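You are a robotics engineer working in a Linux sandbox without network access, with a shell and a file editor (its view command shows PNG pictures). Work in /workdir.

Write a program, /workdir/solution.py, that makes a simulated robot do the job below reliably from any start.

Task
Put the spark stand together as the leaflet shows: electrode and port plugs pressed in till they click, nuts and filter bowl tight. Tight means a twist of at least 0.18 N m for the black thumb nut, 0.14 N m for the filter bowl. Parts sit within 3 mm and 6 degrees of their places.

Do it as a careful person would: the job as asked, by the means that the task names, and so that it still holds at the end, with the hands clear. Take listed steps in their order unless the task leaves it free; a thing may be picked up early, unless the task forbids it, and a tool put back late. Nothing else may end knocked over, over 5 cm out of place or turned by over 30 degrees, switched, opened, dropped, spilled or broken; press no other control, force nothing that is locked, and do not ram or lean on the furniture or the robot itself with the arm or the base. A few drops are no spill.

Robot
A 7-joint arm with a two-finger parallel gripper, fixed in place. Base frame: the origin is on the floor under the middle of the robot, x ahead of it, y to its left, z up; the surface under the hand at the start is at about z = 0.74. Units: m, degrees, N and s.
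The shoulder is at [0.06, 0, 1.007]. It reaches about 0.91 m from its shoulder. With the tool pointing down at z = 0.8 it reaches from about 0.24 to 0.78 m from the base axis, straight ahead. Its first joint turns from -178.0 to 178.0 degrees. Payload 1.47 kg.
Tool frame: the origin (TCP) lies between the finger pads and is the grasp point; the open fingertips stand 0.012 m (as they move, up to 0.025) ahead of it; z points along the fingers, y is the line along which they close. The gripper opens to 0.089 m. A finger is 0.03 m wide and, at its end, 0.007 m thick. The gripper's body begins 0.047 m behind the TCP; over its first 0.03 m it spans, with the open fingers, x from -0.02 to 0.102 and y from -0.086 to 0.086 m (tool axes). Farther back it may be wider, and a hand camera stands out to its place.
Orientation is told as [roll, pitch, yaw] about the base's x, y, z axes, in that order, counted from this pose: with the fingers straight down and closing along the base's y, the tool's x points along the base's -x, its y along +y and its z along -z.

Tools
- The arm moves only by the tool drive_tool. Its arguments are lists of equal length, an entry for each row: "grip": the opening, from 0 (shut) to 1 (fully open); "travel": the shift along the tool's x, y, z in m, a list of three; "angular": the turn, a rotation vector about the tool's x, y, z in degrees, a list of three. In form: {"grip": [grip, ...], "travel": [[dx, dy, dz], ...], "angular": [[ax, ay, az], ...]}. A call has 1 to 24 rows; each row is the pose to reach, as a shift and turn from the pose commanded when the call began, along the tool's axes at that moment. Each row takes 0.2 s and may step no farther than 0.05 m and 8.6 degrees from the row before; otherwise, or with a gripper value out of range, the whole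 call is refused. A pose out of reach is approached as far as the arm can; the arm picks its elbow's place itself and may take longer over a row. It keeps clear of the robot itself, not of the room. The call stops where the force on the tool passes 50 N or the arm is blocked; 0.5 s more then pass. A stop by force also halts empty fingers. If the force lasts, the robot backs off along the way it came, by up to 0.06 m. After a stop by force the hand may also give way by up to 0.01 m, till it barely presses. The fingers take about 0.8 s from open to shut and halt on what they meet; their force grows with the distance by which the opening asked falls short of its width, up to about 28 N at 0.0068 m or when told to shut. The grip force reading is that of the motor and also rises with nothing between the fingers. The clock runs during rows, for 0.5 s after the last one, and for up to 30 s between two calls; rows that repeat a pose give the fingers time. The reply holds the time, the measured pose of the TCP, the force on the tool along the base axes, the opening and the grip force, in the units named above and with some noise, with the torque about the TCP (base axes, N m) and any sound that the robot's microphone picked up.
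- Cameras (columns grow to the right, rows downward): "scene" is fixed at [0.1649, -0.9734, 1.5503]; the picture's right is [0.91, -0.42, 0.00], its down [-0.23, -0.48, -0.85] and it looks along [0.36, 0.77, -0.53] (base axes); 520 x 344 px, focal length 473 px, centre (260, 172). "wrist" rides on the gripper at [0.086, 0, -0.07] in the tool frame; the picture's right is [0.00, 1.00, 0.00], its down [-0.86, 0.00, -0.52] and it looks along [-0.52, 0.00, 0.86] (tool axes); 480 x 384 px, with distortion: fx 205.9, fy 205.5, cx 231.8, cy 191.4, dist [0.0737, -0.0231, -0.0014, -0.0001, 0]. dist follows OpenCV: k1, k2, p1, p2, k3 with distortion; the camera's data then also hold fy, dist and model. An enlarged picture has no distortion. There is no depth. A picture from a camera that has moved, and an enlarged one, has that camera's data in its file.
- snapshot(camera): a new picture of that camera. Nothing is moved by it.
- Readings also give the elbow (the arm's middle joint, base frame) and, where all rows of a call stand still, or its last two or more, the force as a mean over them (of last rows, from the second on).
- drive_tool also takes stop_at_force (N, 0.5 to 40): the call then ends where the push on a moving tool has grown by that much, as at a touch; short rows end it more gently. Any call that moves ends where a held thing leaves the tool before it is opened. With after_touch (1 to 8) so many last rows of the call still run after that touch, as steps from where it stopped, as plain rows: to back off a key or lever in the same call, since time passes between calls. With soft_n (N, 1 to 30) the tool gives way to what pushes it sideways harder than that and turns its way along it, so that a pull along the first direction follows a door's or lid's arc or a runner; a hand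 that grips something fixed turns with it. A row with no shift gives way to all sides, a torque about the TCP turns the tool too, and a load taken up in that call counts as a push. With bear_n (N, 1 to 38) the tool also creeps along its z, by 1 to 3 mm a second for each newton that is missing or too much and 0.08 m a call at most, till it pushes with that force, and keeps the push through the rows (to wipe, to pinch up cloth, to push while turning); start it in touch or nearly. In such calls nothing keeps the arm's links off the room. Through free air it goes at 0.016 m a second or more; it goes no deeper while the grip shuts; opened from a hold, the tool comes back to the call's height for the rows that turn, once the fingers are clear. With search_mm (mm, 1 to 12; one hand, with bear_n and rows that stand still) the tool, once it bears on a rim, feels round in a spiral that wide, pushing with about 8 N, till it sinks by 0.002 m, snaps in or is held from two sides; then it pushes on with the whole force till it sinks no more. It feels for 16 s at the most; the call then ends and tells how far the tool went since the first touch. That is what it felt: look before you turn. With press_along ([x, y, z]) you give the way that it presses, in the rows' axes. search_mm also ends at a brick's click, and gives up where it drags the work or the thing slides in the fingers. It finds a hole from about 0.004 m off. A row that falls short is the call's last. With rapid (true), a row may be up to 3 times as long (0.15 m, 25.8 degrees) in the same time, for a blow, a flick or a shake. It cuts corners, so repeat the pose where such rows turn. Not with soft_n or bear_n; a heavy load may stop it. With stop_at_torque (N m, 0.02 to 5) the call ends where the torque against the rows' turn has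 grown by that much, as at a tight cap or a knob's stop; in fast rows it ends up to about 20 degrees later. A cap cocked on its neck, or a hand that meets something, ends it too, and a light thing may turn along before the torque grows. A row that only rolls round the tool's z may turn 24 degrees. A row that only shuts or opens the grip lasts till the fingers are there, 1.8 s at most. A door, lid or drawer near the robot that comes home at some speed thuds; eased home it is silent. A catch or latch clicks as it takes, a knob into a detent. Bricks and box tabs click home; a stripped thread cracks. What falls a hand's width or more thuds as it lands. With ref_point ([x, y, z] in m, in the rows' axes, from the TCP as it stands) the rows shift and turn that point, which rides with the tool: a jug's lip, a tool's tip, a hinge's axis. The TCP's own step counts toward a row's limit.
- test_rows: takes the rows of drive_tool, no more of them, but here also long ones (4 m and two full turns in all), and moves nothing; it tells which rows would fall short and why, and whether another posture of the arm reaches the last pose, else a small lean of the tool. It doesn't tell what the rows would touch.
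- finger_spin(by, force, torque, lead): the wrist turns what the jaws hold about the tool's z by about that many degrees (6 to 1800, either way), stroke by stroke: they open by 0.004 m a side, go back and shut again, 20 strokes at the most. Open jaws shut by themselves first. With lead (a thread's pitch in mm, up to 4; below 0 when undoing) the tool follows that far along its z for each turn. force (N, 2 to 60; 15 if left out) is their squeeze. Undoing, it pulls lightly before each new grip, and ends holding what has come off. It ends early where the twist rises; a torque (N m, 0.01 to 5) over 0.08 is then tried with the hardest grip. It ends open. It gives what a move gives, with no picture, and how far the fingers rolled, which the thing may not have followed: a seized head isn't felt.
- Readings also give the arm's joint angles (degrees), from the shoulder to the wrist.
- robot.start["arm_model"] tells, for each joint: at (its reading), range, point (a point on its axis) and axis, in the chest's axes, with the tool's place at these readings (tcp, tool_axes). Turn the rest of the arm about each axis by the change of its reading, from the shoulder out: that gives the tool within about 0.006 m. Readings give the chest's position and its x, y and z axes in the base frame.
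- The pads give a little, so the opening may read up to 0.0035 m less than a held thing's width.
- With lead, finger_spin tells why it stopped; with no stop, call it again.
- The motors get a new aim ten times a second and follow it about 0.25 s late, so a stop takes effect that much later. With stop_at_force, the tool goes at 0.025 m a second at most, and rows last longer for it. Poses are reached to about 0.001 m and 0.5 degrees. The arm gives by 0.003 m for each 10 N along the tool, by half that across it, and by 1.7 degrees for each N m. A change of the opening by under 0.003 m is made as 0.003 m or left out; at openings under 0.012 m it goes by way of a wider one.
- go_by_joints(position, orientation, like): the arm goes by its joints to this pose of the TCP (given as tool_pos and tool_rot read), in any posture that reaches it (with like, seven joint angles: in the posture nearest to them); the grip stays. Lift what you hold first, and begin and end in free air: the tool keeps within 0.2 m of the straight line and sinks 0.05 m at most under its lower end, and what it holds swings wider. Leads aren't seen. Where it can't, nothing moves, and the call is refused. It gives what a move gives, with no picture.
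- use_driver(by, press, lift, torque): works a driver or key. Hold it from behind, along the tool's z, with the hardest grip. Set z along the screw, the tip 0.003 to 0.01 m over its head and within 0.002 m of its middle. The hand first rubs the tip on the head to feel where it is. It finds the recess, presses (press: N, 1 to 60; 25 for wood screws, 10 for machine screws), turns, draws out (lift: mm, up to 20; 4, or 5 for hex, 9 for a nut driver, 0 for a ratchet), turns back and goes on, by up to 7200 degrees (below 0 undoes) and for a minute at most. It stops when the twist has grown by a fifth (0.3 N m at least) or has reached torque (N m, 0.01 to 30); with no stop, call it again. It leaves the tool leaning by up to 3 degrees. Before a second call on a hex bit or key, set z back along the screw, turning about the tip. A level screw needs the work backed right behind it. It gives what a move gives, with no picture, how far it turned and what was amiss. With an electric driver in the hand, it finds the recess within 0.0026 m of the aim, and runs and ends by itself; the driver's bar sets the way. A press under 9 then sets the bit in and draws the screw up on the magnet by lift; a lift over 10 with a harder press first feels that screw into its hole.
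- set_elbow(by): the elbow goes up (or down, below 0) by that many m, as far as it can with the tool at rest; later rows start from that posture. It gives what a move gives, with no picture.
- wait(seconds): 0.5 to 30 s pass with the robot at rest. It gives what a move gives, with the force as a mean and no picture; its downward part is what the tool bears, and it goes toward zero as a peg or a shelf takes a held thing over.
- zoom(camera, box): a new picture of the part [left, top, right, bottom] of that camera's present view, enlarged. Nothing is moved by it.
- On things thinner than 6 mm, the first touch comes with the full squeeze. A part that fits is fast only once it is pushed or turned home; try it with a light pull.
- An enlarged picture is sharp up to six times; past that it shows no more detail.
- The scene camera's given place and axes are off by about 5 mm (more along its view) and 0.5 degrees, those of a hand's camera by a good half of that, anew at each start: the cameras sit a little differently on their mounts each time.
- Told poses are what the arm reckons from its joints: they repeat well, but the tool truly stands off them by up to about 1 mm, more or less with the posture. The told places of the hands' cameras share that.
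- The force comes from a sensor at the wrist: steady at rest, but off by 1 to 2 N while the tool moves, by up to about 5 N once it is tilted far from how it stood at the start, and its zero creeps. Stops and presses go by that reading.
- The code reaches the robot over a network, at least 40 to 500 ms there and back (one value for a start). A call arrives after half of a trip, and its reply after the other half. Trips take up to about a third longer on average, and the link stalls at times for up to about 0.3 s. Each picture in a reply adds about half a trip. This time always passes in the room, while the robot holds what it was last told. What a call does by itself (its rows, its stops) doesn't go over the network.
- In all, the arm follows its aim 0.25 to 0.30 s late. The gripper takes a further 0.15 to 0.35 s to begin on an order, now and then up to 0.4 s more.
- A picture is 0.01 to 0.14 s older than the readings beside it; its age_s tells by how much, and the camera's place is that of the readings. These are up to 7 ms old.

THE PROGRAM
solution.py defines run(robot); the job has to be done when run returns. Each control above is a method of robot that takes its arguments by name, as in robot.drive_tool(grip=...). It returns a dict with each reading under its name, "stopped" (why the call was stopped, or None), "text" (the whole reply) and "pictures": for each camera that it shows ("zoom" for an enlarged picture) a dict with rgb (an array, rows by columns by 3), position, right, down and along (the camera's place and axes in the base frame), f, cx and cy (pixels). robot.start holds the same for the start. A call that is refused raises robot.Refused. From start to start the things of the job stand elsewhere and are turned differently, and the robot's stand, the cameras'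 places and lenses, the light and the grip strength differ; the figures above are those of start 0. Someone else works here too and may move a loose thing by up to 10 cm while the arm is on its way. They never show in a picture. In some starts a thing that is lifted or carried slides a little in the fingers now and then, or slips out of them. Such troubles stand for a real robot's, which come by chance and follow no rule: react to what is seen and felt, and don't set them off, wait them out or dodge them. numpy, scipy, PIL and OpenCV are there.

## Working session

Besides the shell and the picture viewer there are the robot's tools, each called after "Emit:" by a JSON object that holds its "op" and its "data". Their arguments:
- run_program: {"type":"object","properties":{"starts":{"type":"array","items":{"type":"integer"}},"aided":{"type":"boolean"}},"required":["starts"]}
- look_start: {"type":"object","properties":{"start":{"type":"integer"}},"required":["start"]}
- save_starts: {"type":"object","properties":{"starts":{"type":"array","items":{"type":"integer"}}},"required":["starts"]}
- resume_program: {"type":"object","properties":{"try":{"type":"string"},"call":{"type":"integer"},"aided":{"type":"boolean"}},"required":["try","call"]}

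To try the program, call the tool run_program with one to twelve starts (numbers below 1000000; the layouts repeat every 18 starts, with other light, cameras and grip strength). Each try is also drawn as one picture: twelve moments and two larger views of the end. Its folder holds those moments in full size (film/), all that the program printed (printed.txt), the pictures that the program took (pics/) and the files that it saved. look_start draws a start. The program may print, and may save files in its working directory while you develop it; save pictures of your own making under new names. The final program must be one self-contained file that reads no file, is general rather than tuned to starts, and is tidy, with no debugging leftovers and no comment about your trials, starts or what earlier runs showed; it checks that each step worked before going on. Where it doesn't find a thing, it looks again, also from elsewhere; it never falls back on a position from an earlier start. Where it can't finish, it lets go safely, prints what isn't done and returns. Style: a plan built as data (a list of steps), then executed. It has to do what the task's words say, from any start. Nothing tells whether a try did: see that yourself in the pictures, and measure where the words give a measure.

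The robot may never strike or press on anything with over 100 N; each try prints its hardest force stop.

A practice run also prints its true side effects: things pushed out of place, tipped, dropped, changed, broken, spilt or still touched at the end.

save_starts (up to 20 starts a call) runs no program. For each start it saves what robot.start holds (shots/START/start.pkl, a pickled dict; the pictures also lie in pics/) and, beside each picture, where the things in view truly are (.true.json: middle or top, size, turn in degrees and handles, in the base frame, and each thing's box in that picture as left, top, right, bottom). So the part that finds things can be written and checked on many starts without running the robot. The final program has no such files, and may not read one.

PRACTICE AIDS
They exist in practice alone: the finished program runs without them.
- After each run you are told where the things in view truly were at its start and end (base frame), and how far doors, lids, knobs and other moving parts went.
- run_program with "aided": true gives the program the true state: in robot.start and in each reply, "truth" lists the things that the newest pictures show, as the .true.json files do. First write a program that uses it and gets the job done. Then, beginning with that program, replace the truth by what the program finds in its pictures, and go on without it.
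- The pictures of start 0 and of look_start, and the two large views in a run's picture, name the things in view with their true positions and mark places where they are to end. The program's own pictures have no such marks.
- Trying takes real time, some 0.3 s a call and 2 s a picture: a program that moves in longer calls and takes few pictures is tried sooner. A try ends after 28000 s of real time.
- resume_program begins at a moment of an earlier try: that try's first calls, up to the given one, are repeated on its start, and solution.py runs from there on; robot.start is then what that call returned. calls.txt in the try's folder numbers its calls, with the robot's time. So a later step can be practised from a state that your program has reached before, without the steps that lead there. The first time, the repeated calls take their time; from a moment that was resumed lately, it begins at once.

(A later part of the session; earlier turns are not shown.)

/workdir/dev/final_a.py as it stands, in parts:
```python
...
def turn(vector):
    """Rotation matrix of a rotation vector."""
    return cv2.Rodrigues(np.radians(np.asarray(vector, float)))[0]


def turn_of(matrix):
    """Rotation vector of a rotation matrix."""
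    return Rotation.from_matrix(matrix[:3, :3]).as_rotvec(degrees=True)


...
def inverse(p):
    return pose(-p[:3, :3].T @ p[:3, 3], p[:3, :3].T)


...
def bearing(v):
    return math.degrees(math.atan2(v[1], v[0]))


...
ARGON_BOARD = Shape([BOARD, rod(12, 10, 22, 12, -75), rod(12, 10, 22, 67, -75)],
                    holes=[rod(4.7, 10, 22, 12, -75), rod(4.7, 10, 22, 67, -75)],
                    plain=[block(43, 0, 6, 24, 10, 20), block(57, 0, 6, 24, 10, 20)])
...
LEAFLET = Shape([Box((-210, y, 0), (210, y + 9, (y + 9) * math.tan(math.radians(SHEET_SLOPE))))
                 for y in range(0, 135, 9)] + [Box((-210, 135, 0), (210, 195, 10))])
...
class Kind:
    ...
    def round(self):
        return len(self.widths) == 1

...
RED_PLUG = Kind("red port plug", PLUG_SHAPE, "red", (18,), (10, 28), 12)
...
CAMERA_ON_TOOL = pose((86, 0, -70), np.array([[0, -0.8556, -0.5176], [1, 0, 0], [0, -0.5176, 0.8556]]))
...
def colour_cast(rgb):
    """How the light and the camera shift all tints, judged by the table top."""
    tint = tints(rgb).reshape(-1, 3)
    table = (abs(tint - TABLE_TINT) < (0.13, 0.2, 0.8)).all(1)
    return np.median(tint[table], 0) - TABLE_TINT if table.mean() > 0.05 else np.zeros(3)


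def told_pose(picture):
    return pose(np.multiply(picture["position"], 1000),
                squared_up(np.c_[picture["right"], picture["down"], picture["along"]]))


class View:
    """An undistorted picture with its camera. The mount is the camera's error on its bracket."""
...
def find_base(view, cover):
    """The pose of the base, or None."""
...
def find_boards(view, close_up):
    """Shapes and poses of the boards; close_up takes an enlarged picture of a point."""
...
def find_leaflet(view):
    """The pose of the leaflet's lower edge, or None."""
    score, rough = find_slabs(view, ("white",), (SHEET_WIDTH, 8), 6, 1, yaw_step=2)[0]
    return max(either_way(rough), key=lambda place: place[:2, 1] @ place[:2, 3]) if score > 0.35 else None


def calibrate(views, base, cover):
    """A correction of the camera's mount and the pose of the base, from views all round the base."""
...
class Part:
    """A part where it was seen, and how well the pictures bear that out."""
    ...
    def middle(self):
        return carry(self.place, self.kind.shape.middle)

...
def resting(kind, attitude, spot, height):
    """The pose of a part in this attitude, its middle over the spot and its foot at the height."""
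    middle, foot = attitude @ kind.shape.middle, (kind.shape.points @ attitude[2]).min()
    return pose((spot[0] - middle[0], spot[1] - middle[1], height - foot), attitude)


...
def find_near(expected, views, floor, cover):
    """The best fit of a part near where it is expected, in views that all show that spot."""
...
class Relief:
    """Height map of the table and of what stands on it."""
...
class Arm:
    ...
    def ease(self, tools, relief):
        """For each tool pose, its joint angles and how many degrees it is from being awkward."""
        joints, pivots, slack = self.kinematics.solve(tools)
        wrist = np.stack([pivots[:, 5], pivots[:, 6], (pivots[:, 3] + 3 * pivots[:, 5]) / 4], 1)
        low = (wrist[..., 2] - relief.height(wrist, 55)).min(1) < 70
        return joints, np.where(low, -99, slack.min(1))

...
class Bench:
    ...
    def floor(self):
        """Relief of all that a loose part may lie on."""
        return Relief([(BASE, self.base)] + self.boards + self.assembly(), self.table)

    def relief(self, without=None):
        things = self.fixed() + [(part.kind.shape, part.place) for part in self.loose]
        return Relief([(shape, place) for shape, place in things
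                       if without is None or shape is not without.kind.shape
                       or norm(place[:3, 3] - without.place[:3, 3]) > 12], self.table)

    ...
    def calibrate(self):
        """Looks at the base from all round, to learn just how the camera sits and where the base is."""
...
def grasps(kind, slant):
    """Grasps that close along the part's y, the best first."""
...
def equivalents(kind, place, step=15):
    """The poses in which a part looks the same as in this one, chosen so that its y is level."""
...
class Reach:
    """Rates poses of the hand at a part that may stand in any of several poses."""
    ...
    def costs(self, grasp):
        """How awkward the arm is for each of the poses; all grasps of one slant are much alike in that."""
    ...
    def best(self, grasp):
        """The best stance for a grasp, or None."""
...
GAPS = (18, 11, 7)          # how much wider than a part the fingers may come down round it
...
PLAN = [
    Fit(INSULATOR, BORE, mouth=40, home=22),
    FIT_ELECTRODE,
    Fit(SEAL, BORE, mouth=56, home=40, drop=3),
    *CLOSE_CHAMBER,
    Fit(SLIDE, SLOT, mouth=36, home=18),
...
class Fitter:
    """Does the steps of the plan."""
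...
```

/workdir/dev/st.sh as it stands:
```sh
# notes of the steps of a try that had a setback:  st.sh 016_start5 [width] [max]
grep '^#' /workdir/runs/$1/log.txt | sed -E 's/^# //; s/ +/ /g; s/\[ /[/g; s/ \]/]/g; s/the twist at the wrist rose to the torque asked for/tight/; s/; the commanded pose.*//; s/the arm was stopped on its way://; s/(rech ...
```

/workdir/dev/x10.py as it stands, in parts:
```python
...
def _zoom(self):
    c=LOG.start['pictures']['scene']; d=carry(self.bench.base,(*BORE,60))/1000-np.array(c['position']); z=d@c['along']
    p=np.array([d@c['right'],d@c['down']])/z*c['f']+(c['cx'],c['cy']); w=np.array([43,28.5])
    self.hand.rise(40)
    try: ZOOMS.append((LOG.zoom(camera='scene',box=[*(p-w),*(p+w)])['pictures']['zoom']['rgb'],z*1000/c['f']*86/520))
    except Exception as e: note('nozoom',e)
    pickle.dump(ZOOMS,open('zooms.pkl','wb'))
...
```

Emit:
{"op": "run_program", "data": {"starts": [63,64,65,66,67,68,69,70,71,72,73,75]}}

```text
start 63: the program ran to its end; ended at 1605 s after 755 calls; force stops 0; side effects: none; picture: runs/045_start63/film.png
truly, at the start (base frame, m): spark stand base middle [0.653, 0.073, 0.788], turned -95.0 degrees; ceramic insulator middle [0.502, 0.426, 0.754], turned 56.0 degrees; sealing ring middle [0.635, 0.275, 0.762], turned -90.0 degrees; copper chamber ring middle [0.68, 0.422, 0.76], turned -116.0 degrees; sample table plate middle [0.712, 0.32, 0.764], turned -90.0 degrees; window slide middle [0.64, -0.25, 0.771], turned -90.0 degrees; filter cartridge middle [0.671, -0.189, 0.768], turned -15.0 degrees; brass electrode middle [0.565, 0.27, 0.779], turned -90.0 degrees; black thumb nut middle [0.59, -0.095, 0.75], turned -97.0 degrees; black thumb nut middle [0.694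, -0.097, 0.752], turned -14.0 degrees; filter bowl middle [0.552, -0.152, 0.771], turned 84.0 degrees; blue port plug middle [0.644, -0.112, 0.759], turned 93.0 degrees; red port plug middle [0.562, -0.318, 0.749], turned -62.0 degrees; electrode rest middle [0.565, 0.27, 0.759], turned -90.0 degrees
truly, at the end (base frame, m): spark stand base middle [0.653, 0.073, 0.788], turned -95.0 degrees; copper chamber ring middle [0.667, 0.125, 0.797], turned -89.0 degrees; sample table plate middle [0.667, 0.125, 0.813], turned 85.0 degrees; window slide middle [0.671, 0.041, 0.779], turned 85.0 degrees; black thumb nut middle [0.671, 0.164, 0.824], turned -119.0 degrees; black thumb nut middle [0.664, 0.084, 0.824], turned 167.0 degrees; filter bowl middle [0.668, -0.017, 0.791], turned -107.0 degrees; blue port plug middle [0.609, 0.044, 0.772], turned -66.0 degrees; red port plug middle [0.604, -0.015, 0.772], turned 51.0 degrees; plug stand middle [0.565, -0.212, 0.756], turned -90.0 degrees; argon line board middle [0.64, -0.2, 0.75], turned -90.0 degrees; spark stand leaflet middle [0.894, 0.011, 0.873], turned -91.0 degrees; plug stand middle [0.565, -0.267, 0.756], turned -90.0 degrees; electrode rest middle [0.565, 0.27, 0.759], turned -90.0 degrees; spark chamber board middle [0.64, 0.32, 0.75], turned -90.0 degrees
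Done: fit the ceramic insulator
Done: fit the brass electrode
Done: fit the sealing ring
Done: fit the copper chamber ring
Done: fit the sample table plate
Done: fit the black thumb nut
Done: fit the black thumb nut
Done: tighten the black thumb nuts
Done: fit the window slide
Done: fit the filter cartridge
Done: fit the filter bowl
Done: tighten the filter bowl
Setback in the step to fit the blue port plug: the blue port plug is not where it was
Done: fit the blue port plug
Done: fit the red port plug

start 64: the program ran to its end; ended at 1784 s after 793 calls; force stops 0; side effects: none; picture: runs/045_start64/film.png
truly, at the start (base frame, m): spark stand base middle [0.527, -0.044, 0.788], turned -1.0 degrees; ceramic insulator middle [0.487, 0.242, 0.767], turned 80.0 degrees; sealing ring middle [0.601, 0.141, 0.762], turned -81.0 degrees; copper chamber ring middle [0.563, 0.275, 0.762], turned -64.0 degrees; sample table plate middle [0.669, 0.198, 0.764], turned -81.0 degrees; window slide middle [0.59, -0.4, 0.771], turned -90.0 degrees; filter cartridge middle [0.612, -0.323, 0.768], turned -90.0 degrees; brass electrode middle [0.532, 0.125, 0.779], turned -81.0 degrees; black thumb nut middle [0.624, -0.248, 0.752], turned -128.0 degrees; black thumb nut middle [0.591, -0.365, 0.757], turned 91.0 degrees; filter bowl middle [0.491, -0.209, 0.761], turned 21.0 degrees; blue port plug middle [0.666, -0.314, 0.759], turned 72.0 degrees; red port plug middle [0.59, -0.44, 0.759], turned 27.0 degrees; plug stand middle [0.515, -0.362, 0.756], turned -90.0 degrees; argon line board middle [0.59, -0.35, 0.75], turned -90.0 degrees; plug stand middle [0.515, -0.417, 0.756], turned -90.0 degrees
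truly, at the end (base frame, m): spark stand base middle [0.527, -0.044, 0.788], turned -1.0 degrees; sealing ring middle [0.476, -0.034, 0.782], turned -97.0 degrees; copper chamber ring middle [0.476, -0.034, 0.797], turned -95.0 degrees; sample table plate middle [0.476, -0.034, 0.813], turned 179.0 degrees; window slide middle [0.557, -0.025, 0.779], turned -1.0 degrees; black thumb nut middle [0.435, -0.033, 0.824], turned -120.0 degrees; black thumb nut middle [0.515, -0.034, 0.824], turned 91.0 degrees; filter bowl middle [0.615, -0.024, 0.791], turned -31.0 degrees; blue port plug middle [0.558, -0.087, 0.772], turned -26.0 degrees; red port plug middle [0.618, -0.088, 0.772], turned -71.0 degrees; spark stand leaflet middle [0.853, -0.083, 0.873], turned -93.0 degrees; electrode rest middle [0.532, 0.125, 0.759], turned -81.0 degrees; argon line board middle [0.59, -0.35, 0.75], turned -90.0 degrees; spark chamber board middle [0.598, 0.186, 0.75], turned -81.0 degrees; plug stand middle [0.515, -0.362, 0.756], turned -90.0 degrees; plug stand middle [0.515, -0.417, 0.756], turned -90.0 degrees
Setback in the step to fit the ceramic insulator: the ceramic insulator does not sit right in its place
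Setback in the step to fit the ceramic insulator: the ceramic insulator does not sit right in its place
Done: fit the ceramic insulator
Done: fit the brass electrode
Done: fit the sealing ring
Done: fit the copper chamber ring
Done: fit the sample table plate
Done: fit the black thumb nut
Done: fit the black thumb nut
Done: tighten the black thumb nuts
Done: fit the window slide
Done: fit the filter cartridge
Done: fit the filter bowl
Done: tighten the filter bowl
Done: fit the blue port plug
Done: fit the red port plug

start 65: the program ran to its end; ended at 1807 s after 711 calls; force stops 0; side effects: none; picture: runs/045_start65/film.png
truly, at the start (base frame, m): spark stand base middle [0.536, 0.036, 0.788], turned -175.0 degrees; ceramic insulator middle [0.449, 0.318, 0.755], turned -90.0 degrees; sealing ring middle [0.6, 0.206, 0.762], turned -85.0 degrees; copper chamber ring middle [0.577, 0.279, 0.762], turned 106.0 degrees; sample table plate middle [0.673, 0.258, 0.764], turned -85.0 degrees; window slide middle [0.59, -0.3, 0.771], turned -90.0 degrees; filter cartridge middle [0.568, -0.225, 0.768], turned -99.0 degrees; brass electrode middle [0.531, 0.195, 0.779], turned -85.0 degrees; black thumb nut middle [0.638, -0.169, 0.757], turned -25.0 degrees; black thumb nut middle [0.668, -0.3, 0.757], turned -90.0 degrees; filter bowl middle [0.679, -0.228, 0.771], turned -145.0 degrees; blue port plug middle [0.605, -0.219, 0.759], turned -69.0 degrees; red port plug middle [0.467, -0.338, 0.752], turned -134.0 degrees; plug stand middle [0.515, -0.262, 0.756], turned -90.0 degrees; plug stand middle [0.515, -0.317, 0.756], turned -90.0 degrees; argon line board middle [0.59, -0.25, 0.75], turned -90.0 degrees
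truly, at the end (base frame, m): spark stand base middle [0.536, 0.036, 0.788], turned -175.0 degrees; sealing ring middle [0.59, 0.031, 0.782], turned -65.0 degrees; copper chamber ring middle [0.589, 0.031, 0.797], turned 82.0 degrees; sample table plate middle [0.59, 0.032, 0.813], turned -175.0 degrees; window slide middle [0.508, 0.014, 0.779], turned 5.0 degrees; black thumb nut middle [0.629, 0.035, 0.824], turned -33.0 degrees; black thumb nut middle [0.549, 0.027, 0.824], turned -102.0 degrees; filter bowl middle [0.45, 0.006, 0.791], turned -42.0 degrees; blue port plug middle [0.5, 0.075, 0.772], turned 131.0 degrees; red port plug middle [0.441, 0.069, 0.772], turned 62.0 degrees; electrode rest middle [0.531, 0.194, 0.759], turned -85.0 degrees; spark chamber board middle [0.601, 0.251, 0.75], turned -85.0 degrees; plug stand middle [0.515, -0.262, 0.756], turned -90.0 degrees; argon line board middle [0.59, -0.25, 0.75], turned -90.0 degrees; spark stand leaflet middle [0.845, 0.012, 0.873], turned -89.0 degrees; plug stand middle [0.515, -0.317, 0.756], turned -90.0 degrees
Done: fit the ceramic insulator
Done: fit the brass electrode
Done: fit the sealing ring
Done: fit the copper chamber ring
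Done: fit the sample table plate
Done: fit the black thumb nut
Done: fit the black thumb nut
Done: tighten the black thumb nuts
Done: fit the window slide
Done: fit the filter cartridge
Done: fit the filter bowl
Done: tighten the filter bowl
Done: fit the blue port plug
Done: fit the red port plug

start 66: the program ran to its end; ended at 1740 s after 794 calls; force stops 0; side effects: none; picture: runs/045_start66/film.png
truly, at the start (base frame, m): spark stand base middle [0.556, -0.129, 0.788], turned -160.0 degrees; ceramic insulator middle [0.486, 0.15, 0.767], turned -2.0 degrees; sealing ring middle [0.583, 0.075, 0.762], turned -87.0 degrees; copper chamber ring middle [0.542, 0.203, 0.762], turned -161.0 degrees; sample table plate middle [0.657, 0.124, 0.764], turned -87.0 degrees; window slide middle [0.59, -0.45, 0.771], turned -90.0 degrees; filter cartridge middle [0.573, -0.337, 0.768], turned 16.0 degrees; brass electrode middle [0.513, 0.066, 0.779], turned -87.0 degrees; black thumb nut middle [0.631, -0.295, 0.75], turned -76.0 degrees; black thumb nut middle [0.665, -0.402, 0.757], turned 63.0 degrees; filter bowl middle [0.521, -0.306, 0.77], turned 37.0 degrees; blue port plug middle [0.559, -0.402, 0.759], turned -103.0 degrees; red port plug middle [0.431, -0.488, 0.749], turned -75.0 degrees; electrode rest middle [0.513, 0.066, 0.759], turned -87.0 degrees; spark chamber board middle [0.586, 0.12, 0.75], turned -87.0 degrees
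truly, at the end (base frame, m): spark stand base middle [0.556, -0.129, 0.788], turned -160.0 degrees; sealing ring middle [0.608, -0.12, 0.782], turned -112.0 degrees; copper chamber ring middle [0.609, -0.12, 0.797], turned 160.0 degrees; sample table plate middle [0.608, -0.12, 0.813], turned -160.0 degrees; window slide middle [0.535, -0.158, 0.779], turned 20.0 degrees; black thumb nut middle [0.646, -0.107, 0.824], turned -88.0 degrees; black thumb nut middle [0.571, -0.134, 0.824], turned -5.0 degrees; filter bowl middle [0.481, -0.18, 0.791], turned 47.0 degrees; blue port plug middle [0.512, -0.101, 0.772], turned 105.0 degrees; red port plug middle [0.455, -0.121, 0.772], turned -82.0 degrees; electrode rest middle [0.513, 0.066, 0.759], turned -87.0 degrees; spark chamber board middle [0.586, 0.12, 0.75], turned -87.0 degrees; plug stand middle [0.515, -0.412, 0.756], turned -90.0 degrees; argon line board middle [0.59, -0.4, 0.75], turned -90.0 degrees; spark stand leaflet middle [0.839, -0.093, 0.873], turned -96.0 degrees; plug stand middle [0.515, -0.467, 0.756], turned -90.0 degrees
Done: fit the ceramic insulator
Done: fit the brass electrode
Done: fit the sealing ring
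Done: fit the copper chamber ring
Done: fit the sample table plate
Done: fit the black thumb nut
Done: fit the black thumb nut
Done: tighten the black thumb nuts
Done: fit the window slide
Done: fit the filter cartridge
Done: fit the filter bowl
Done: tighten the filter bowl
Done: fit the blue port plug
Done: fit the red port plug

start 67: the program ran to its end; ended at 1635 s after 774 calls; force stops 0; side effects: none; picture: runs/045_start67/film.png
truly, at the start (base frame, m): spark stand base middle [0.632, -0.024, 0.788], turned 177.0 degrees; ceramic insulator middle [0.642, 0.28, 0.767], turned 99.0 degrees; sealing ring middle [0.643, 0.189, 0.762], turned -92.0 degrees; copper chamber ring middle [0.715, 0.334, 0.76], turned -67.0 degrees; sample table plate middle [0.721, 0.231, 0.764], turned -92.0 degrees; window slide middle [0.64, -0.3, 0.771], turned -90.0 degrees; filter cartridge middle [0.68, -0.204, 0.768], turned 26.0 degrees; brass electrode middle [0.573, 0.186, 0.779], turned -92.0 degrees; black thumb nut middle [0.675, -0.145, 0.753], turned 152.0 degrees; black thumb nut middle [0.719, -0.267, 0.757], turned -139.0 degrees; filter bowl middle [0.587, -0.199, 0.771], turned 99.0 degrees; blue port plug middle [0.538, -0.195, 0.759], turned 160.0 degrees; red port plug middle [0.565, -0.317, 0.766], turned -90.0 degrees; electrode rest middle [0.573, 0.186, 0.759], turned -92.0 degrees; spark chamber board middle [0.649, 0.234, 0.75], turned -92.0 degrees
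truly, at the end (base frame, m): spark stand base middle [0.632, -0.024, 0.788], turned 177.0 degrees; sealing ring middle [0.683, -0.037, 0.782], turned -111.0 degrees; copper chamber ring middle [0.684, -0.037, 0.797], turned -147.0 degrees; sample table plate middle [0.683, -0.036, 0.813], turned 177.0 degrees; window slide middle [0.601, -0.042, 0.779], turned -4.0 degrees; black thumb nut middle [0.643, -0.035, 0.824], turned 21.0 degrees; black thumb nut middle [0.723, -0.039, 0.824], turned 132.0 degrees; filter bowl middle [0.543, -0.041, 0.791], turned -96.0 degrees; blue port plug middle [0.602, 0.02, 0.772], turned 97.0 degrees; red port plug middle [0.542, 0.023, 0.772], turned -108.0 degrees; electrode rest middle [0.573, 0.186, 0.759], turned -92.0 degrees; spark chamber board middle [0.649, 0.234, 0.75], turned -92.0 degrees; plug stand middle [0.565, -0.262, 0.756], turned -90.0 degrees; argon line board middle [0.64, -0.25, 0.75], turned -90.0 degrees; spark stand leaflet middle [0.892, 0.002, 0.873], turned -91.0 degrees; plug stand middle [0.565, -0.317, 0.756], turned -90.0 degrees
Done: fit the ceramic insulator
Setback in the step to fit the brass electrode: the brass electrode did not click
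Done: fit the brass electrode
Done: fit the sealing ring
Done: fit the copper chamber ring
Done: fit the sample table plate
Done: fit the black thumb nut
Done: fit the black thumb nut
Done: tighten the black thumb nuts
Done: fit the window slide
Done: fit the filter cartridge
Done: fit the filter bowl
Done: tighten the filter bowl
Done: fit the blue port plug
Done: fit the red port plug

start 68: the program ran to its end; ended at 1562 s after 719 calls; force stops 0; side effects: none; picture: runs/045_start68/film.png
truly, at the start (base frame, m): spark stand base middle [0.517, 0.079, 0.788], turned 165.0 degrees; ceramic insulator middle [0.531, 0.318, 0.767], turned 86.0 degrees; sealing ring middle [0.589, 0.262, 0.762], turned -99.0 degrees; copper chamber ring middle [0.537, 0.389, 0.762], turned 58.0 degrees; sample table plate middle [0.672, 0.295, 0.764], turned -99.0 degrees; window slide middle [0.59, -0.25, 0.771], turned -90.0 degrees; filter cartridge middle [0.647, -0.068, 0.758], turned 122.0 degrees; brass electrode middle [0.519, 0.267, 0.779], turned -99.0 degrees; black thumb nut middle [0.649, -0.167, 0.757], turned -73.0 degrees; black thumb nut middle [0.673, -0.118, 0.757], turned 93.0 degrees; filter bowl middle [0.515, -0.145, 0.776], turned -90.0 degrees; blue port plug middle [0.606, -0.206, 0.759], turned -108.0 degrees; red port plug middle [0.711, -0.247, 0.752], turned 35.0 degrees; plug stand middle [0.515, -0.212, 0.756], turned -90.0 degrees; plug stand middle [0.515, -0.267, 0.756], turned -90.0 degrees; argon line board middle [0.59, -0.2, 0.75], turned -90.0 degrees
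truly, at the end (base frame, m): spark stand base middle [0.517, 0.079, 0.788], turned 165.0 degrees; sealing ring middle [0.565, 0.057, 0.782], turned -128.0 degrees; sample table plate middle [0.566, 0.056, 0.813], turned 164.0 degrees; window slide middle [0.483, 0.068, 0.779], turned -15.0 degrees; filter bowl middle [0.426, 0.081, 0.791], turned -57.0 degrees; blue port plug middle [0.497, 0.128, 0.772], turned 121.0 degrees; red port plug middle [0.439, 0.144, 0.772], turned 124.0 degrees; electrode rest middle [0.518, 0.267, 0.759], turned -99.0 degrees; spark chamber board middle [0.601, 0.306, 0.75], turned -99.0 degrees; plug stand middle [0.515, -0.212, 0.756], turned -90.0 degrees; argon line board middle [0.59, -0.2, 0.75], turned -90.0 degrees; spark stand leaflet middle [0.851, 0.059, 0.873], turned -89.0 degrees
Done: fit the ceramic insulator
Done: fit the brass electrode
Done: fit the sealing ring
Done: fit the copper chamber ring
Done: fit the sample table plate
Done: fit the black thumb nut
Done: fit the black thumb nut
Done: tighten the black thumb nuts
Done: fit the window slide
Done: fit the filter cartridge
Done: fit the filter bowl
Done: tighten the filter bowl
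Done: fit the blue port plug
Done: fit the red port plug

start 69: the program ran to its end; ended at 1901 s after 785 calls; force stops 0; side effects: none; picture: runs/045_start69/film.png
truly, at the start (base frame, m): spark stand base middle [0.592, 0.068, 0.788], turned -66.0 degrees; ceramic insulator middle [0.495, 0.436, 0.755], turned 87.0 degrees; sealing ring middle [0.644, 0.294, 0.762], turned -85.0 degrees; copper chamber ring middle [0.643, 0.362, 0.762], turned -108.0 degrees; sample table plate middle [0.717, 0.345, 0.764], turned -85.0 degrees; window slide middle [0.64, -0.25, 0.771], turned -90.0 degrees; filter cartridge middle [0.621, -0.081, 0.751], turned -170.0 degrees; brass electrode middle [0.574, 0.284, 0.779], turned -85.0 degrees; black thumb nut middle [0.645, -0.151, 0.757], turned -44.0 degrees; black thumb nut middle [0.718, -0.25, 0.757], turned -90.0 degrees; filter bowl middle [0.538, -0.124, 0.77], turned -117.0 degrees; blue port plug middle [0.683, -0.199, 0.759], turned -170.0 degrees; red port plug middle [0.732, -0.316, 0.749], turned -79.0 degrees; plug stand middle [0.565, -0.267, 0.756], turned -90.0 degrees; plug stand middle [0.565, -0.212, 0.756], turned -90.0 degrees; argon line board middle [0.64, -0.2, 0.75], turned -90.0 degrees
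truly, at the end (base frame, m): spark stand base middle [0.592, 0.068, 0.788], turned -66.0 degrees; sealing ring middle [0.58, 0.119, 0.782], turned -167.0 degrees; copper chamber ring middle [0.58, 0.119, 0.797], turned -159.0 degrees; sample table plate middle [0.58, 0.118, 0.813], turned -66.0 degrees; window slide middle [0.623, 0.049, 0.779], turned -66.0 degrees; black thumb nut middle [0.564, 0.156, 0.824], turned -100.0 degrees; black thumb nut middle [0.596, 0.083, 0.824], turned -141.0 degrees; filter bowl middle [0.648, -0.004, 0.791], turned 117.0 degrees; blue port plug middle [0.567, 0.022, 0.772], turned 172.0 degrees; red port plug middle [0.732, -0.316, 0.749], turned -79.0 degrees; argon line board middle [0.64, -0.2, 0.75], turned -90.0 degrees; plug stand middle [0.565, -0.267, 0.756], turned -90.0 degrees; plug stand middle [0.565, -0.212, 0.756], turned -90.0 degrees; spark stand leaflet middle [0.896, 0.067, 0.873], turned -93.0 degrees; folded orange t-shirt middle [0.715, -0.674, 0.769], turned -89.0 degrees
Done: fit the ceramic insulator
Done: fit the brass electrode
Done: fit the sealing ring
Done: fit the copper chamber ring
Done: fit the sample table plate
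Done: fit the black thumb nut
Done: fit the black thumb nut
Done: tighten the black thumb nuts
Done: fit the window slide
Done: fit the filter cartridge
Done: fit the filter bowl
Done: tighten the filter bowl
Done: fit the blue port plug
Setback in the step to fit the red port plug: the fingers cannot get at the red port plug
Setback in the step to fit the red port plug: the fingers cannot get at the red port plug
Setback in the step to fit the red port plug: the fingers cannot get at the red port plug
Setback in the step to fit the red port plug: the fingers cannot get at the red port plug
Setback in the step to fit the red port plug: the fingers cannot get at the red port plug
Setback in the step to fit the red port plug: the fingers cannot get at the red port plug
Setback in the step to fit the red port plug: the fingers cannot get at the red port plug
Setback in the step to fit the red port plug: the fingers cannot get at the red port plug
Setback in the step to fit the red port plug: the fingers cannot get at the red port plug
Not done: fit the red port plug

start 70: the program ran to its end; ended at 1608 s after 716 calls; force stops 0; side effects: none; picture: runs/045_start70/film.png
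truly, at the start (base frame, m): spark stand base middle [0.535, 0.011, 0.788], turned -11.0 degrees; ceramic insulator middle [0.489, 0.296, 0.767], turned 92.0 degrees; sealing ring middle [0.598, 0.176, 0.762], turned -87.0 degrees; copper chamber ring middle [0.605, 0.326, 0.759], turned -21.0 degrees; sample table plate middle [0.673, 0.225, 0.764], turned -87.0 degrees; window slide middle [0.59, -0.35, 0.771], turned -90.0 degrees; filter cartridge middle [0.622, -0.281, 0.768], turned -10.0 degrees; brass electrode middle [0.529, 0.167, 0.779], turned -87.0 degrees; black thumb nut middle [0.59, -0.164, 0.747], turned 115.0 degrees; black thumb nut middle [0.676, -0.234, 0.757], turned 134.0 degrees; filter bowl middle [0.538, -0.225, 0.771], turned -3.0 degrees; blue port plug middle [0.544, -0.168, 0.749], turned 174.0 degrees; red port plug middle [0.615, -0.384, 0.759], turned 153.0 degrees; electrode rest middle [0.529, 0.167, 0.759], turned -87.0 degrees; spark chamber board middle [0.601, 0.221, 0.75], turned -87.0 degrees
truly, at the end (base frame, m): spark stand base middle [0.535, 0.011, 0.788], turned -11.0 degrees; sealing ring middle [0.487, 0.031, 0.782], turned -99.0 degrees; copper chamber ring middle [0.487, 0.031, 0.797], turned -106.0 degrees; sample table plate middle [0.486, 0.03, 0.813], turned 169.0 degrees; window slide middle [0.568, 0.025, 0.779], turned -11.0 degrees; brass electrode middle [0.486, 0.03, 0.788], turned -97.0 degrees; black thumb nut middle [0.446, 0.038, 0.824], turned 19.0 degrees; black thumb nut middle [0.525, 0.023, 0.824], turned 80.0 degrees; filter bowl middle [0.626, 0.017, 0.791], turned -44.0 degrees; blue port plug middle [0.559, -0.036, 0.772], turned -100.0 degrees; red port plug middle [0.618, -0.047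, 0.772], turned -23.0 degrees; spark stand leaflet middle [0.856, -0.003, 0.873], turned -93.0 degrees; electrode rest middle [0.529, 0.167, 0.759], turned -87.0 degrees; argon line board middle [0.59, -0.3, 0.75], turned -90.0 degrees; spark chamber board middle [0.601, 0.221, 0.75], turned -87.0 degrees; plug stand middle [0.515, -0.312, 0.756], turned -90.0 degrees
Done: fit the ceramic insulator
Done: fit the brass electrode
Done: fit the sealing ring
Done: fit the copper chamber ring
Done: fit the sample table plate
Done: fit the black thumb nut
Done: fit the black thumb nut
Done: tighten the black thumb nuts
Done: fit the window slide
Done: fit the filter cartridge
Done: fit the filter bowl
Done: tighten the filter bowl
Done: fit the blue port plug
Setback in the step to fit the red port plug: the arm was stopped on its way: stopped in row 10: the held thing left the tool; the commanded pose is now the measured one
Done: fit the red port plug

start 71: the program ran to its end; ended at 1535 s after 729 calls; force stops 0; side effects: none; picture: runs/045_start71/film.png
truly, at the start (base frame, m): spark stand base middle [0.391, -0.496, 0.788], turned -51.0 degrees; ceramic insulator middle [0.649, -0.319, 0.767], turned 83.0 degrees; sealing ring middle [0.531, -0.39, 0.762], turned -136.0 degrees; copper chamber ring middle [0.696, -0.371, 0.762], turned 138.0 degrees; sample table plate middle [0.617, -0.415, 0.764], turned -136.0 degrees; window slide middle [0.17, -0.735, 0.771], turned -135.0 degrees; filter cartridge middle [0.174, -0.684, 0.768], turned -10.0 degrees; brass electrode middle [0.479, -0.343, 0.779], turned -136.0 degrees; black thumb nut middle [0.284, -0.684, 0.757], turned -94.0 degrees; black thumb nut middle [0.209,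 -0.636, 0.757], turned -31.0 degrees; filter bowl middle [0.171, -0.589, 0.771], turned 104.0 degrees; blue port plug middle [0.303, -0.635, 0.749], turned -131.0 degrees; red port plug middle [0.105, -0.694, 0.766], turned -135.0 degrees; plug stand middle [0.144, -0.655, 0.756], turned -135.0 degrees; plug stand middle [0.105, -0.694, 0.756], turned -135.0 degrees; argon line board middle [0.205, -0.7, 0.75], turned -135.0 degrees
truly, at the end (base frame, m): spark stand base middle [0.391, -0.496, 0.788], turned -51.0 degrees; sealing ring middle [0.365, -0.45, 0.782], turned -143.0 degrees; copper chamber ring middle [0.366, -0.45, 0.797], turned 72.0 degrees; sample table plate middle [0.365, -0.45, 0.813], turned 129.0 degrees; window slide middle [0.425, -0.507, 0.779], turned -51.0 degrees; brass electrode middle [0.366, -0.45, 0.788], turned -143.0 degrees; black thumb nut middle [0.391, -0.481, 0.824], turned -166.0 degrees; black thumb nut middle [0.34, -0.419, 0.824], turned -105.0 degrees; filter bowl middle [0.463, -0.55, 0.791], turned 25.0 degrees; blue port plug middle [0.378, -0.548, 0.772], turned 175.0 degrees; red port plug middle [0.416, -0.594, 0.772], turned -141.0 degrees; spark stand leaflet middle [0.514, -0.752, 0.873], turned -137.0 degrees; argon line board middle [0.205, -0.7, 0.75], turned -135.0 degrees; electrode rest middle [0.479, -0.342, 0.759], turned -136.0 degrees; plug stand middle [0.144, -0.655, 0.756], turned -135.0 degrees; spark chamber board middle [0.567, -0.363, 0.75], turned -136.0 degrees
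Done: fit the ceramic insulator
Done: fit the brass electrode
Done: fit the sealing ring
Done: fit the copper chamber ring
Done: fit the sample table plate
Done: fit the black thumb nut
Done: fit the black thumb nut
Done: tighten the black thumb nuts
Done: fit the window slide
Done: fit the filter cartridge
Done: fit the filter bowl
Done: tighten the filter bowl
Done: fit the blue port plug
Done: fit the red port plug

start 72: the program ran to its end; ended at 1661 s after 795 calls; force stops 0; side effects: none; picture: runs/045_start72/film.png
truly, at the start (base frame, m): spark stand base middle [0.647, 0.01, 0.788], turned -92.0 degrees; ceramic insulator middle [0.54, 0.353, 0.767], turned -96.0 degrees; sealing ring middle [0.632, 0.233, 0.762], turned -91.0 degrees; copper chamber ring middle [0.634, 0.328, 0.762], turned -91.0 degrees; sample table plate middle [0.71, 0.277, 0.764], turned -91.0 degrees; window slide middle [0.64, -0.3, 0.771], turned -90.0 degrees; filter cartridge middle [0.62, -0.167, 0.768], turned -56.0 degrees; brass electrode middle [0.562, 0.23, 0.779], turned -91.0 degrees; black thumb nut middle [0.672, -0.222, 0.757], turned 37.0 degrees; black thumb nut middle [0.712, -0.158, 0.757], turned -8.0 degrees; filter bowl middle [0.565, -0.21, 0.771], turned 4.0 degrees; blue port plug middle [0.544, -0.156, 0.759], turned 72.0 degrees; red port plug middle [0.752, -0.341, 0.759], turned 21.0 degrees; electrode rest middle [0.562, 0.23, 0.759], turned -91.0 degrees
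truly, at the end (base frame, m): spark stand base middle [0.647, 0.01, 0.788], turned -92.0 degrees; sample table plate middle [0.658, 0.061, 0.813], turned -92.0 degrees; window slide middle [0.666, -0.021, 0.779], turned 88.0 degrees; black thumb nut middle [0.658, 0.021, 0.824], turned -26.0 degrees; black thumb nut middle [0.661, 0.101, 0.824], turned -73.0 degrees; filter bowl middle [0.666, -0.079, 0.791], turned -68.0 degrees; blue port plug middle [0.604, -0.021, 0.772], turned 166.0 degrees; red port plug middle [0.602, -0.081, 0.772], turned 166.0 degrees; plug stand middle [0.565, -0.262, 0.756], turned -90.0 degrees; argon line board middle [0.64, -0.25, 0.75], turned -90.0 degrees; plug stand middle [0.565, -0.317, 0.756], turned -90.0 degrees; spark stand leaflet middle [0.901, 0.002, 0.873], turned -88.0 degrees; electrode rest middle [0.562, 0.23, 0.759], turned -91.0 degrees; spark chamber board middle [0.638, 0.278, 0.75], turned -91.0 degrees
Done: fit the ceramic insulator
Done: fit the brass electrode
Done: fit the sealing ring
Done: fit the copper chamber ring
Done: fit the sample table plate
Done: fit the black thumb nut
Done: fit the black thumb nut
Done: tighten the black thumb nuts
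Done: fit the window slide
Done: fit the filter cartridge
Done: fit the filter bowl
Done: tighten the filter bowl
Done: fit the blue port plug
Done: fit the red port plug

start 73: the program ran to its end; ended at 1524 s after 722 calls; force stops 0; side effects: none; picture: runs/045_start73/film.png
truly, at the start (base frame, m): spark stand base middle [0.542, -0.135, 0.788], turned -164.0 degrees; ceramic insulator middle [0.591, 0.242, 0.767], turned -81.0 degrees; sealing ring middle [0.595, 0.14, 0.762], turned -83.0 degrees; copper chamber ring middle [0.678, 0.103, 0.762], turned 22.0 degrees; sample table plate middle [0.666, 0.193, 0.764], turned -83.0 degrees; window slide middle [0.59, -0.4, 0.771], turned -90.0 degrees; filter cartridge middle [0.646, -0.272, 0.768], turned -174.0 degrees; brass electrode middle [0.526, 0.126, 0.779], turned -83.0 degrees; black thumb nut middle [0.678, -0.355, 0.757], turned 158.0 degrees; black thumb nut middle [0.62, -0.349, 0.757], turned 144.0 degrees; filter bowl middle [0.548, -0.291, 0.771], turned -50.0 degrees; blue port plug middle [0.515, -0.362, 0.766], turned -90.0 degrees; red port plug middle [0.714, -0.248, 0.749], turned -108.0 degrees; plug stand middle [0.515, -0.362, 0.756], turned -90.0 degrees; plug stand middle [0.515, -0.417, 0.756], turned -90.0 degrees; argon line board middle [0.59, -0.35, 0.75], turned -90.0 degrees
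truly, at the end (base frame, m): spark stand base middle [0.542, -0.135, 0.788], turned -164.0 degrees; sealing ring middle [0.595, -0.131, 0.782], turned -113.0 degrees; copper chamber ring middle [0.594, -0.131, 0.797], turned -81.0 degrees; sample table plate middle [0.594, -0.13, 0.813], turned -164.0 degrees; window slide middle [0.518, -0.163, 0.779], turned 16.0 degrees; black thumb nut middle [0.556, -0.141, 0.824], turned 96.0 degrees; black thumb nut middle [0.633, -0.12, 0.824], turned 106.0 degrees; filter bowl middle [0.463, -0.18, 0.791], turned -12.0 degrees; blue port plug middle [0.499, -0.103, 0.772], turned -58.0 degrees; red port plug middle [0.442, -0.12, 0.772], turned 63.0 degrees; electrode rest middle [0.526, 0.126, 0.759], turned -83.0 degrees; argon line board middle [0.59, -0.35, 0.75], turned -90.0 degrees; plug stand middle [0.515, -0.417, 0.756], turned -90.0 degrees; spark chamber board middle [0.594, 0.185, 0.75], turned -83.0 degrees; spark stand leaflet middle [0.844, -0.115, 0.873], turned -91.0 degrees
Done: fit the ceramic insulator
Done: fit the brass electrode
Done: fit the sealing ring
Done: fit the copper chamber ring
Done: fit the sample table plate
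Done: fit the black thumb nut
Done: fit the black thumb nut
Done: tighten the black thumb nuts
Done: fit the window slide
Done: fit the filter cartridge
Done: fit the filter bowl
Done: tighten the filter bowl
Done: fit the blue port plug
Done: fit the red port plug

start 75: the program ran to its end; ended at 1944 s after 808 calls; force stops 0; side effects: none; picture: runs/045_start75/film.png
truly, at the start (base frame, m): spark stand base middle [0.649, 0.077, 0.788], turned -88.0 degrees; ceramic insulator middle [0.516, 0.443, 0.754], turned -154.0 degrees; sealing ring middle [0.635, 0.275, 0.762], turned -90.0 degrees; copper chamber ring middle [0.634, 0.397, 0.762], turned 165.0 degrees; sample table plate middle [0.712, 0.32, 0.764], turned -90.0 degrees; window slide middle [0.64, -0.25, 0.771], turned -90.0 degrees; filter cartridge middle [0.558, -0.077, 0.751], turned -6.0 degrees; brass electrode middle [0.565, 0.27, 0.779], turned -90.0 degrees; black thumb nut middle [0.63, -0.14, 0.757], turned -32.0 degrees; black thumb nut middle [0.651, -0.204, 0.757], turned 106.0 degrees; filter bowl middle [0.565, -0.145, 0.776], turned -90.0 degrees; blue port plug middle [0.512, -0.066, 0.749], turned -12.0 degrees; red port plug middle [0.735, -0.295, 0.759], turned 34.0 degrees; electrode rest middle [0.565, 0.27, 0.759], turned -90.0 degrees; spark chamber board middle [0.64, 0.32, 0.75], turned -90.0 degrees
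truly, at the end (base frame, m): spark stand base middle [0.649, 0.077, 0.788], turned -88.0 degrees; sealing ring middle [0.657, 0.129, 0.782], turned -37.0 degrees; sample table plate middle [0.657, 0.129, 0.813], turned 92.0 degrees; window slide middle [0.67, 0.048, 0.779], turned 92.0 degrees; black thumb nut middle [0.656, 0.169, 0.824], turned -106.0 degrees; black thumb nut middle [0.659, 0.089, 0.824], turned 97.0 degrees; filter bowl middle [0.674, -0.01, 0.791], turned -73.0 degrees; blue port plug middle [0.608, 0.044, 0.772], turned 9.0 degrees; red port plug middle [0.61, -0.016, 0.772], turned -167.0 degrees; argon line board middle [0.64, -0.2, 0.75], turned -90.0 degrees; plug stand middle [0.565, -0.212, 0.756], turned -90.0 degrees; spark stand leaflet middle [0.891, -0.022, 0.873], turned -87.0 degrees; plug stand middle [0.565, -0.267, 0.756], turned -90.0 degrees; electrode rest middle [0.565, 0.27, 0.759], turned -90.0 degrees; spark chamber board middle [0.64, 0.32, 0.75], turned -90.0 degrees
Setback in the step to fit the ceramic insulator: the ceramic insulator slipped out
Done: fit the ceramic insulator
Done: fit the brass electrode
Done: fit the sealing ring
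Done: fit the copper chamber ring
Done: fit the sample table plate
Done: fit the black thumb nut
Done: fit the black thumb nut
Done: tighten the black thumb nuts
Done: fit the window slide
Done: fit the filter cartridge
Setback in the step to fit the filter bowl: the filter bowl does not sit right in its place
Done: fit the filter bowl
Done: tighten the filter bowl
Done: fit the blue port plug
Setback in the step to fit the red port plug: the red port plug is not where it was
Done: fit the red port plug
```

```bash
cd /workdir; ls runs/045_start69/pics | tail -6; ls runs/045_start69; ls -d runs/*_start{15,33,51}; sh dev/st.sh 040_start51 500 3 "red port"; tail -3 runs/045_start69/calls.txt; grep -n . runs/045_start69/calls.txt | awk '$2>1500' | head -0
```

```text
829_zoom.json
829_zoom.png
832_zoom.json
832_zoom.png
834_zoom.json
834_zoom.png
calls.txt
film
film.png
pics
printed.txt
solution.py
runs/017_start15
runs/040_start51
 red port plug;found [732.2 -315.2 749.8] 89 0.88;turn -110 [26, 32, 4];held [0.5 0.2 0.1] 0.8 [0.3 0.2 0.5 0.5] 0.84 ;found [427.8 -78.9 749.6] 90 0.91;move 45 [27, 6, 7];held [-0.1 0. 0.] 0.85 [-1.2 0.1 1.9 1.5] 0.97 ;base [-0.7 0.1 -0.1] -0.06 0.85;left 8.7;eased 1.8;eased 1.7;searched 1.3;seat [-0.8 -0.4 1.4] 0.89;base [-0.4 0.4 0.1] 0.04 0.73;touch -0.6;press 12 -0.8 [-2.93 0.55 10.84] ;press 20 -1.0 [-4.04 0.45 18.84] ;press 27 -2.0 [-3.22 0.37 25.36] snap;seat [-0.5 -0.5 -0.1] 0.87;END 18
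783 1898.2 s drive_tool
784 1899.5 s drive_tool
785 1901.2 s drive_toolls: cannot access 'runs/*_start33': No such file or directory
```

View /workdir/runs/045_start69/film.png

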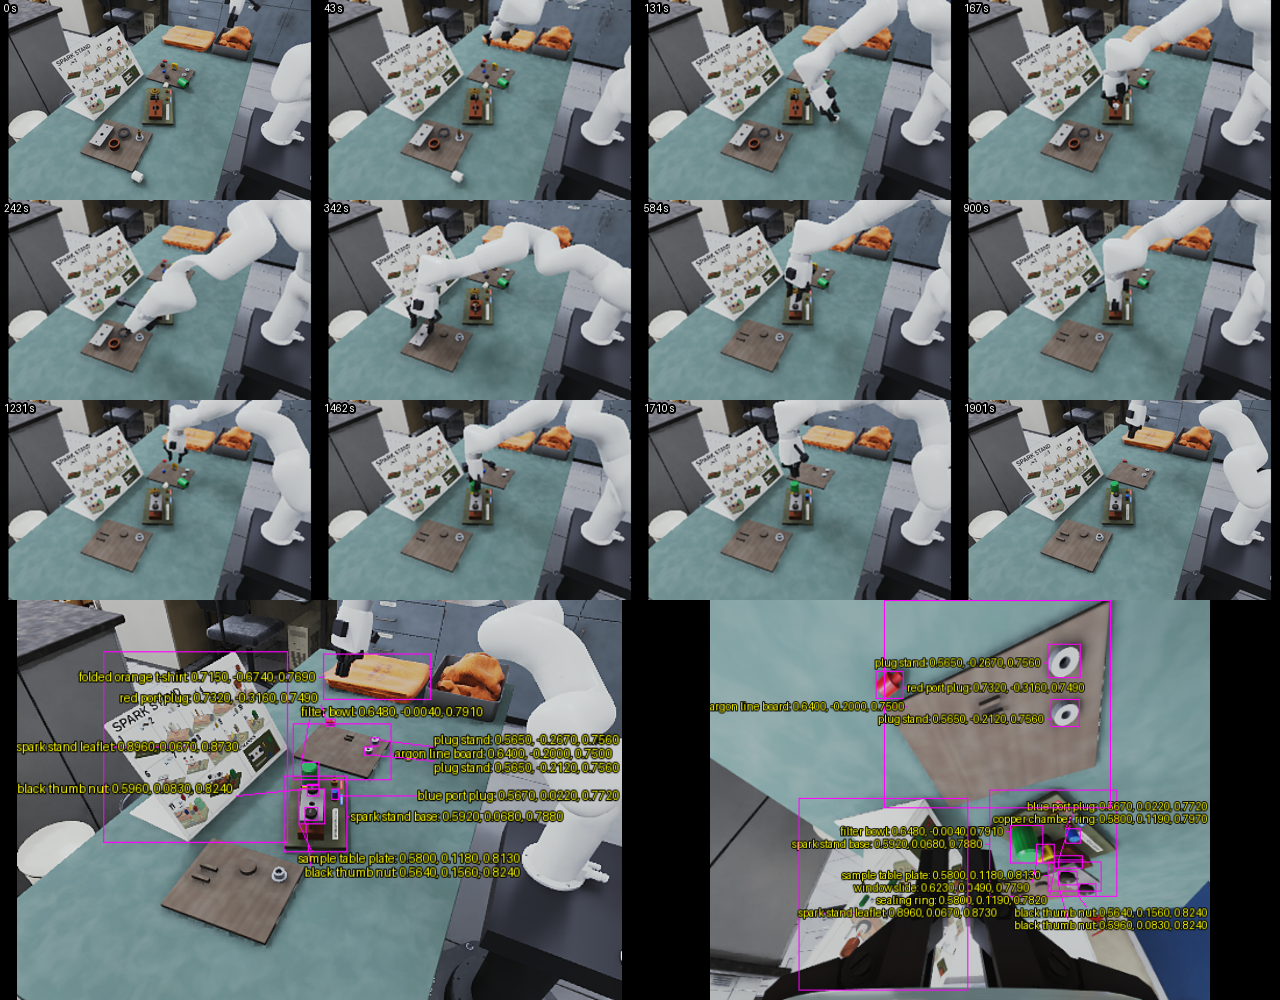

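View /workdir/runs/045_start69/pics/834_zoom.png

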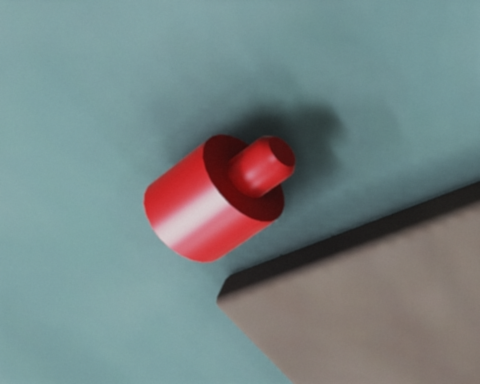

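```bash
cd /workdir; cat > dev/t25.py <<'EOF'
import json,glob,pickle,time,numpy as np
from PIL import Image
src=''.join(open(f).read() for f in sorted(glob.glob('src/*.py')))
def note(*a): pass
exec(src)
def load(f):
    d=json.load(open(f)); d['rgb']=np.array(Image.open(f[:-5]+'.png').convert('RGB')); return d
class R: start=pickle.load(open('shots/15/start.pkl','rb'))
run='runs/045_start69'; fs=sorted(glob.glob(f'{run}/pics/*_zoom.json')); pics=[load(f) for f in fs[:10]]
cast=colour_cast(pics[0]['rgb'])
mk=lambda p,m=np.eye(4),o=88.9:View(p,told_pose(p)@inverse(CAMERA_ON_TOOL),o,m,cast)
V=[mk(p) for p in pics]; print([round(p['f']) for p in pics])
i=max(k for k in range(3) if pics[k]['f']<260)
base=find_base(V[i],Relief([],740)); ups=iter(V[i+1:]); boards=find_boards(V[i],lambda *a:next(ups))
m,base,s=calibrate(V[i+3:i+8],base,Relief([],740)); print(m[:3,3].round(1),turn_of(m).round(2),s)
for sh,p in boards: print(p[:3,3].round(1),round(bearing(p[:3,0]),1))
leaf=find_leaflet(V[i]); print(leaf[:3,3].round(),bearing(leaf[:3,0]))
f=Fitter(R,PLAN); b=f.bench; b.base=base; b.boards=boards; b.leaflet=[(LEAFLET,leaf)]
views=[mk(load(x),m,10) for x in fs[-2:]]
plug=find_near(Part(RED_PLUG,resting(RED_PLUG,turn(Y*90),(732,-316),740)),views,b.floor(),b.relief()); print(plug.middle.round(1),plug.place[:3,2].round(2),plug.merit)
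pickle.dump((base,[p for _,p in boards],[sh is ARGON_BOARD for sh,_ in boards],leaf,plug.place),open('dev/s69.pkl','wb'))
rel=b.relief(); places=equivalents(RED_PLUG,plug.place)
for sl in (0,45,-45,55,-55,62,-62,70,-70,90,-90,110,-110,125,-125,135,-135):
    r=Reach(f.arm,places,rel,GAPS); g=grasps(RED_PLUG,sl)
    tools=np.array(places)@inverse(g[0].held)
    print(sl,len(g),r.costs(g[0]).round(),f.arm.ease(tools,rel)[1].round(),sum(r.best(x) is not None for x in g))
EOF
python3 dev/t25.py
```

```text
[215, 597, 600, 417, 385, 353, 435, 353, 373, 372]
[-2.8 -2.7  1.4] [-0.28  0.14 -0.1 ] 0.7046430843126616
[ 639.8 -202.7  739.7] -90.2
[647.2 339.5 740.2] -85.6
[889.  75. 740.] -90.00000000000001
[ 732.3 -315.8  749.6] [0.98 0.19 0.01] 0.8891719852905519
0 5 [inf inf inf inf inf inf] [-99. -99. -99. -99. -99. -99.] 0
45 224 [inf inf inf inf inf inf] [-99. -99. -99. -99. -99. -99.] 0
-45 224 [inf inf inf inf inf inf] [-99. -99. -99. -99. -99. -99.] 0
55 218 [inf inf inf inf inf inf] [-99. -99. -99. -99. -99. -99.] 0
-55 218 [inf inf inf inf inf inf] [-99. -99. -99. -99. -99. -99.] 0
62 216 [inf inf inf inf inf inf] [-99. -99. -99. -99. -99. -99.] 0
-62 216 [inf inf inf inf inf inf] [-99. -99. -99. -99. -99. -99.] 0
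70 216 [inf inf inf inf inf inf] [-99. -99. -99. -99. -99. -99.] 0
-70 216 [inf inf inf inf inf inf] [-99. -99. -99. -99. -99. -99.] 0
90 220 [inf inf inf 21. inf inf] [-99. -99. -99.  12. -99. -99.] 0
-90 220 [inf inf inf inf 31. inf] [-99. -99. -99. -99.   7. -99.] 0
110 228 [ 4. inf inf 14. inf inf] [ 26. -99.  -3.  41. -99. -99.] 0
-110 228 [inf  7. inf inf 18. inf] [-99.  26. -99. -99.  22.  -3.] 0
125 232 [ 7. inf 17. 18. inf inf] [ 38. -99.  24.  45. -99. -99.] 0
-125 232 [inf  8. inf inf 18. 19.] [-99.  38. -99. -99.  45.  24.] 0
135 239 [ 9. inf 19. 20. inf inf] [ 40. -99.  31.  32. -99. -99.] 0
-135 239 [inf  8. inf inf 17. 19.] [-99.  40. -99. -99.  43.  32.] 0
```

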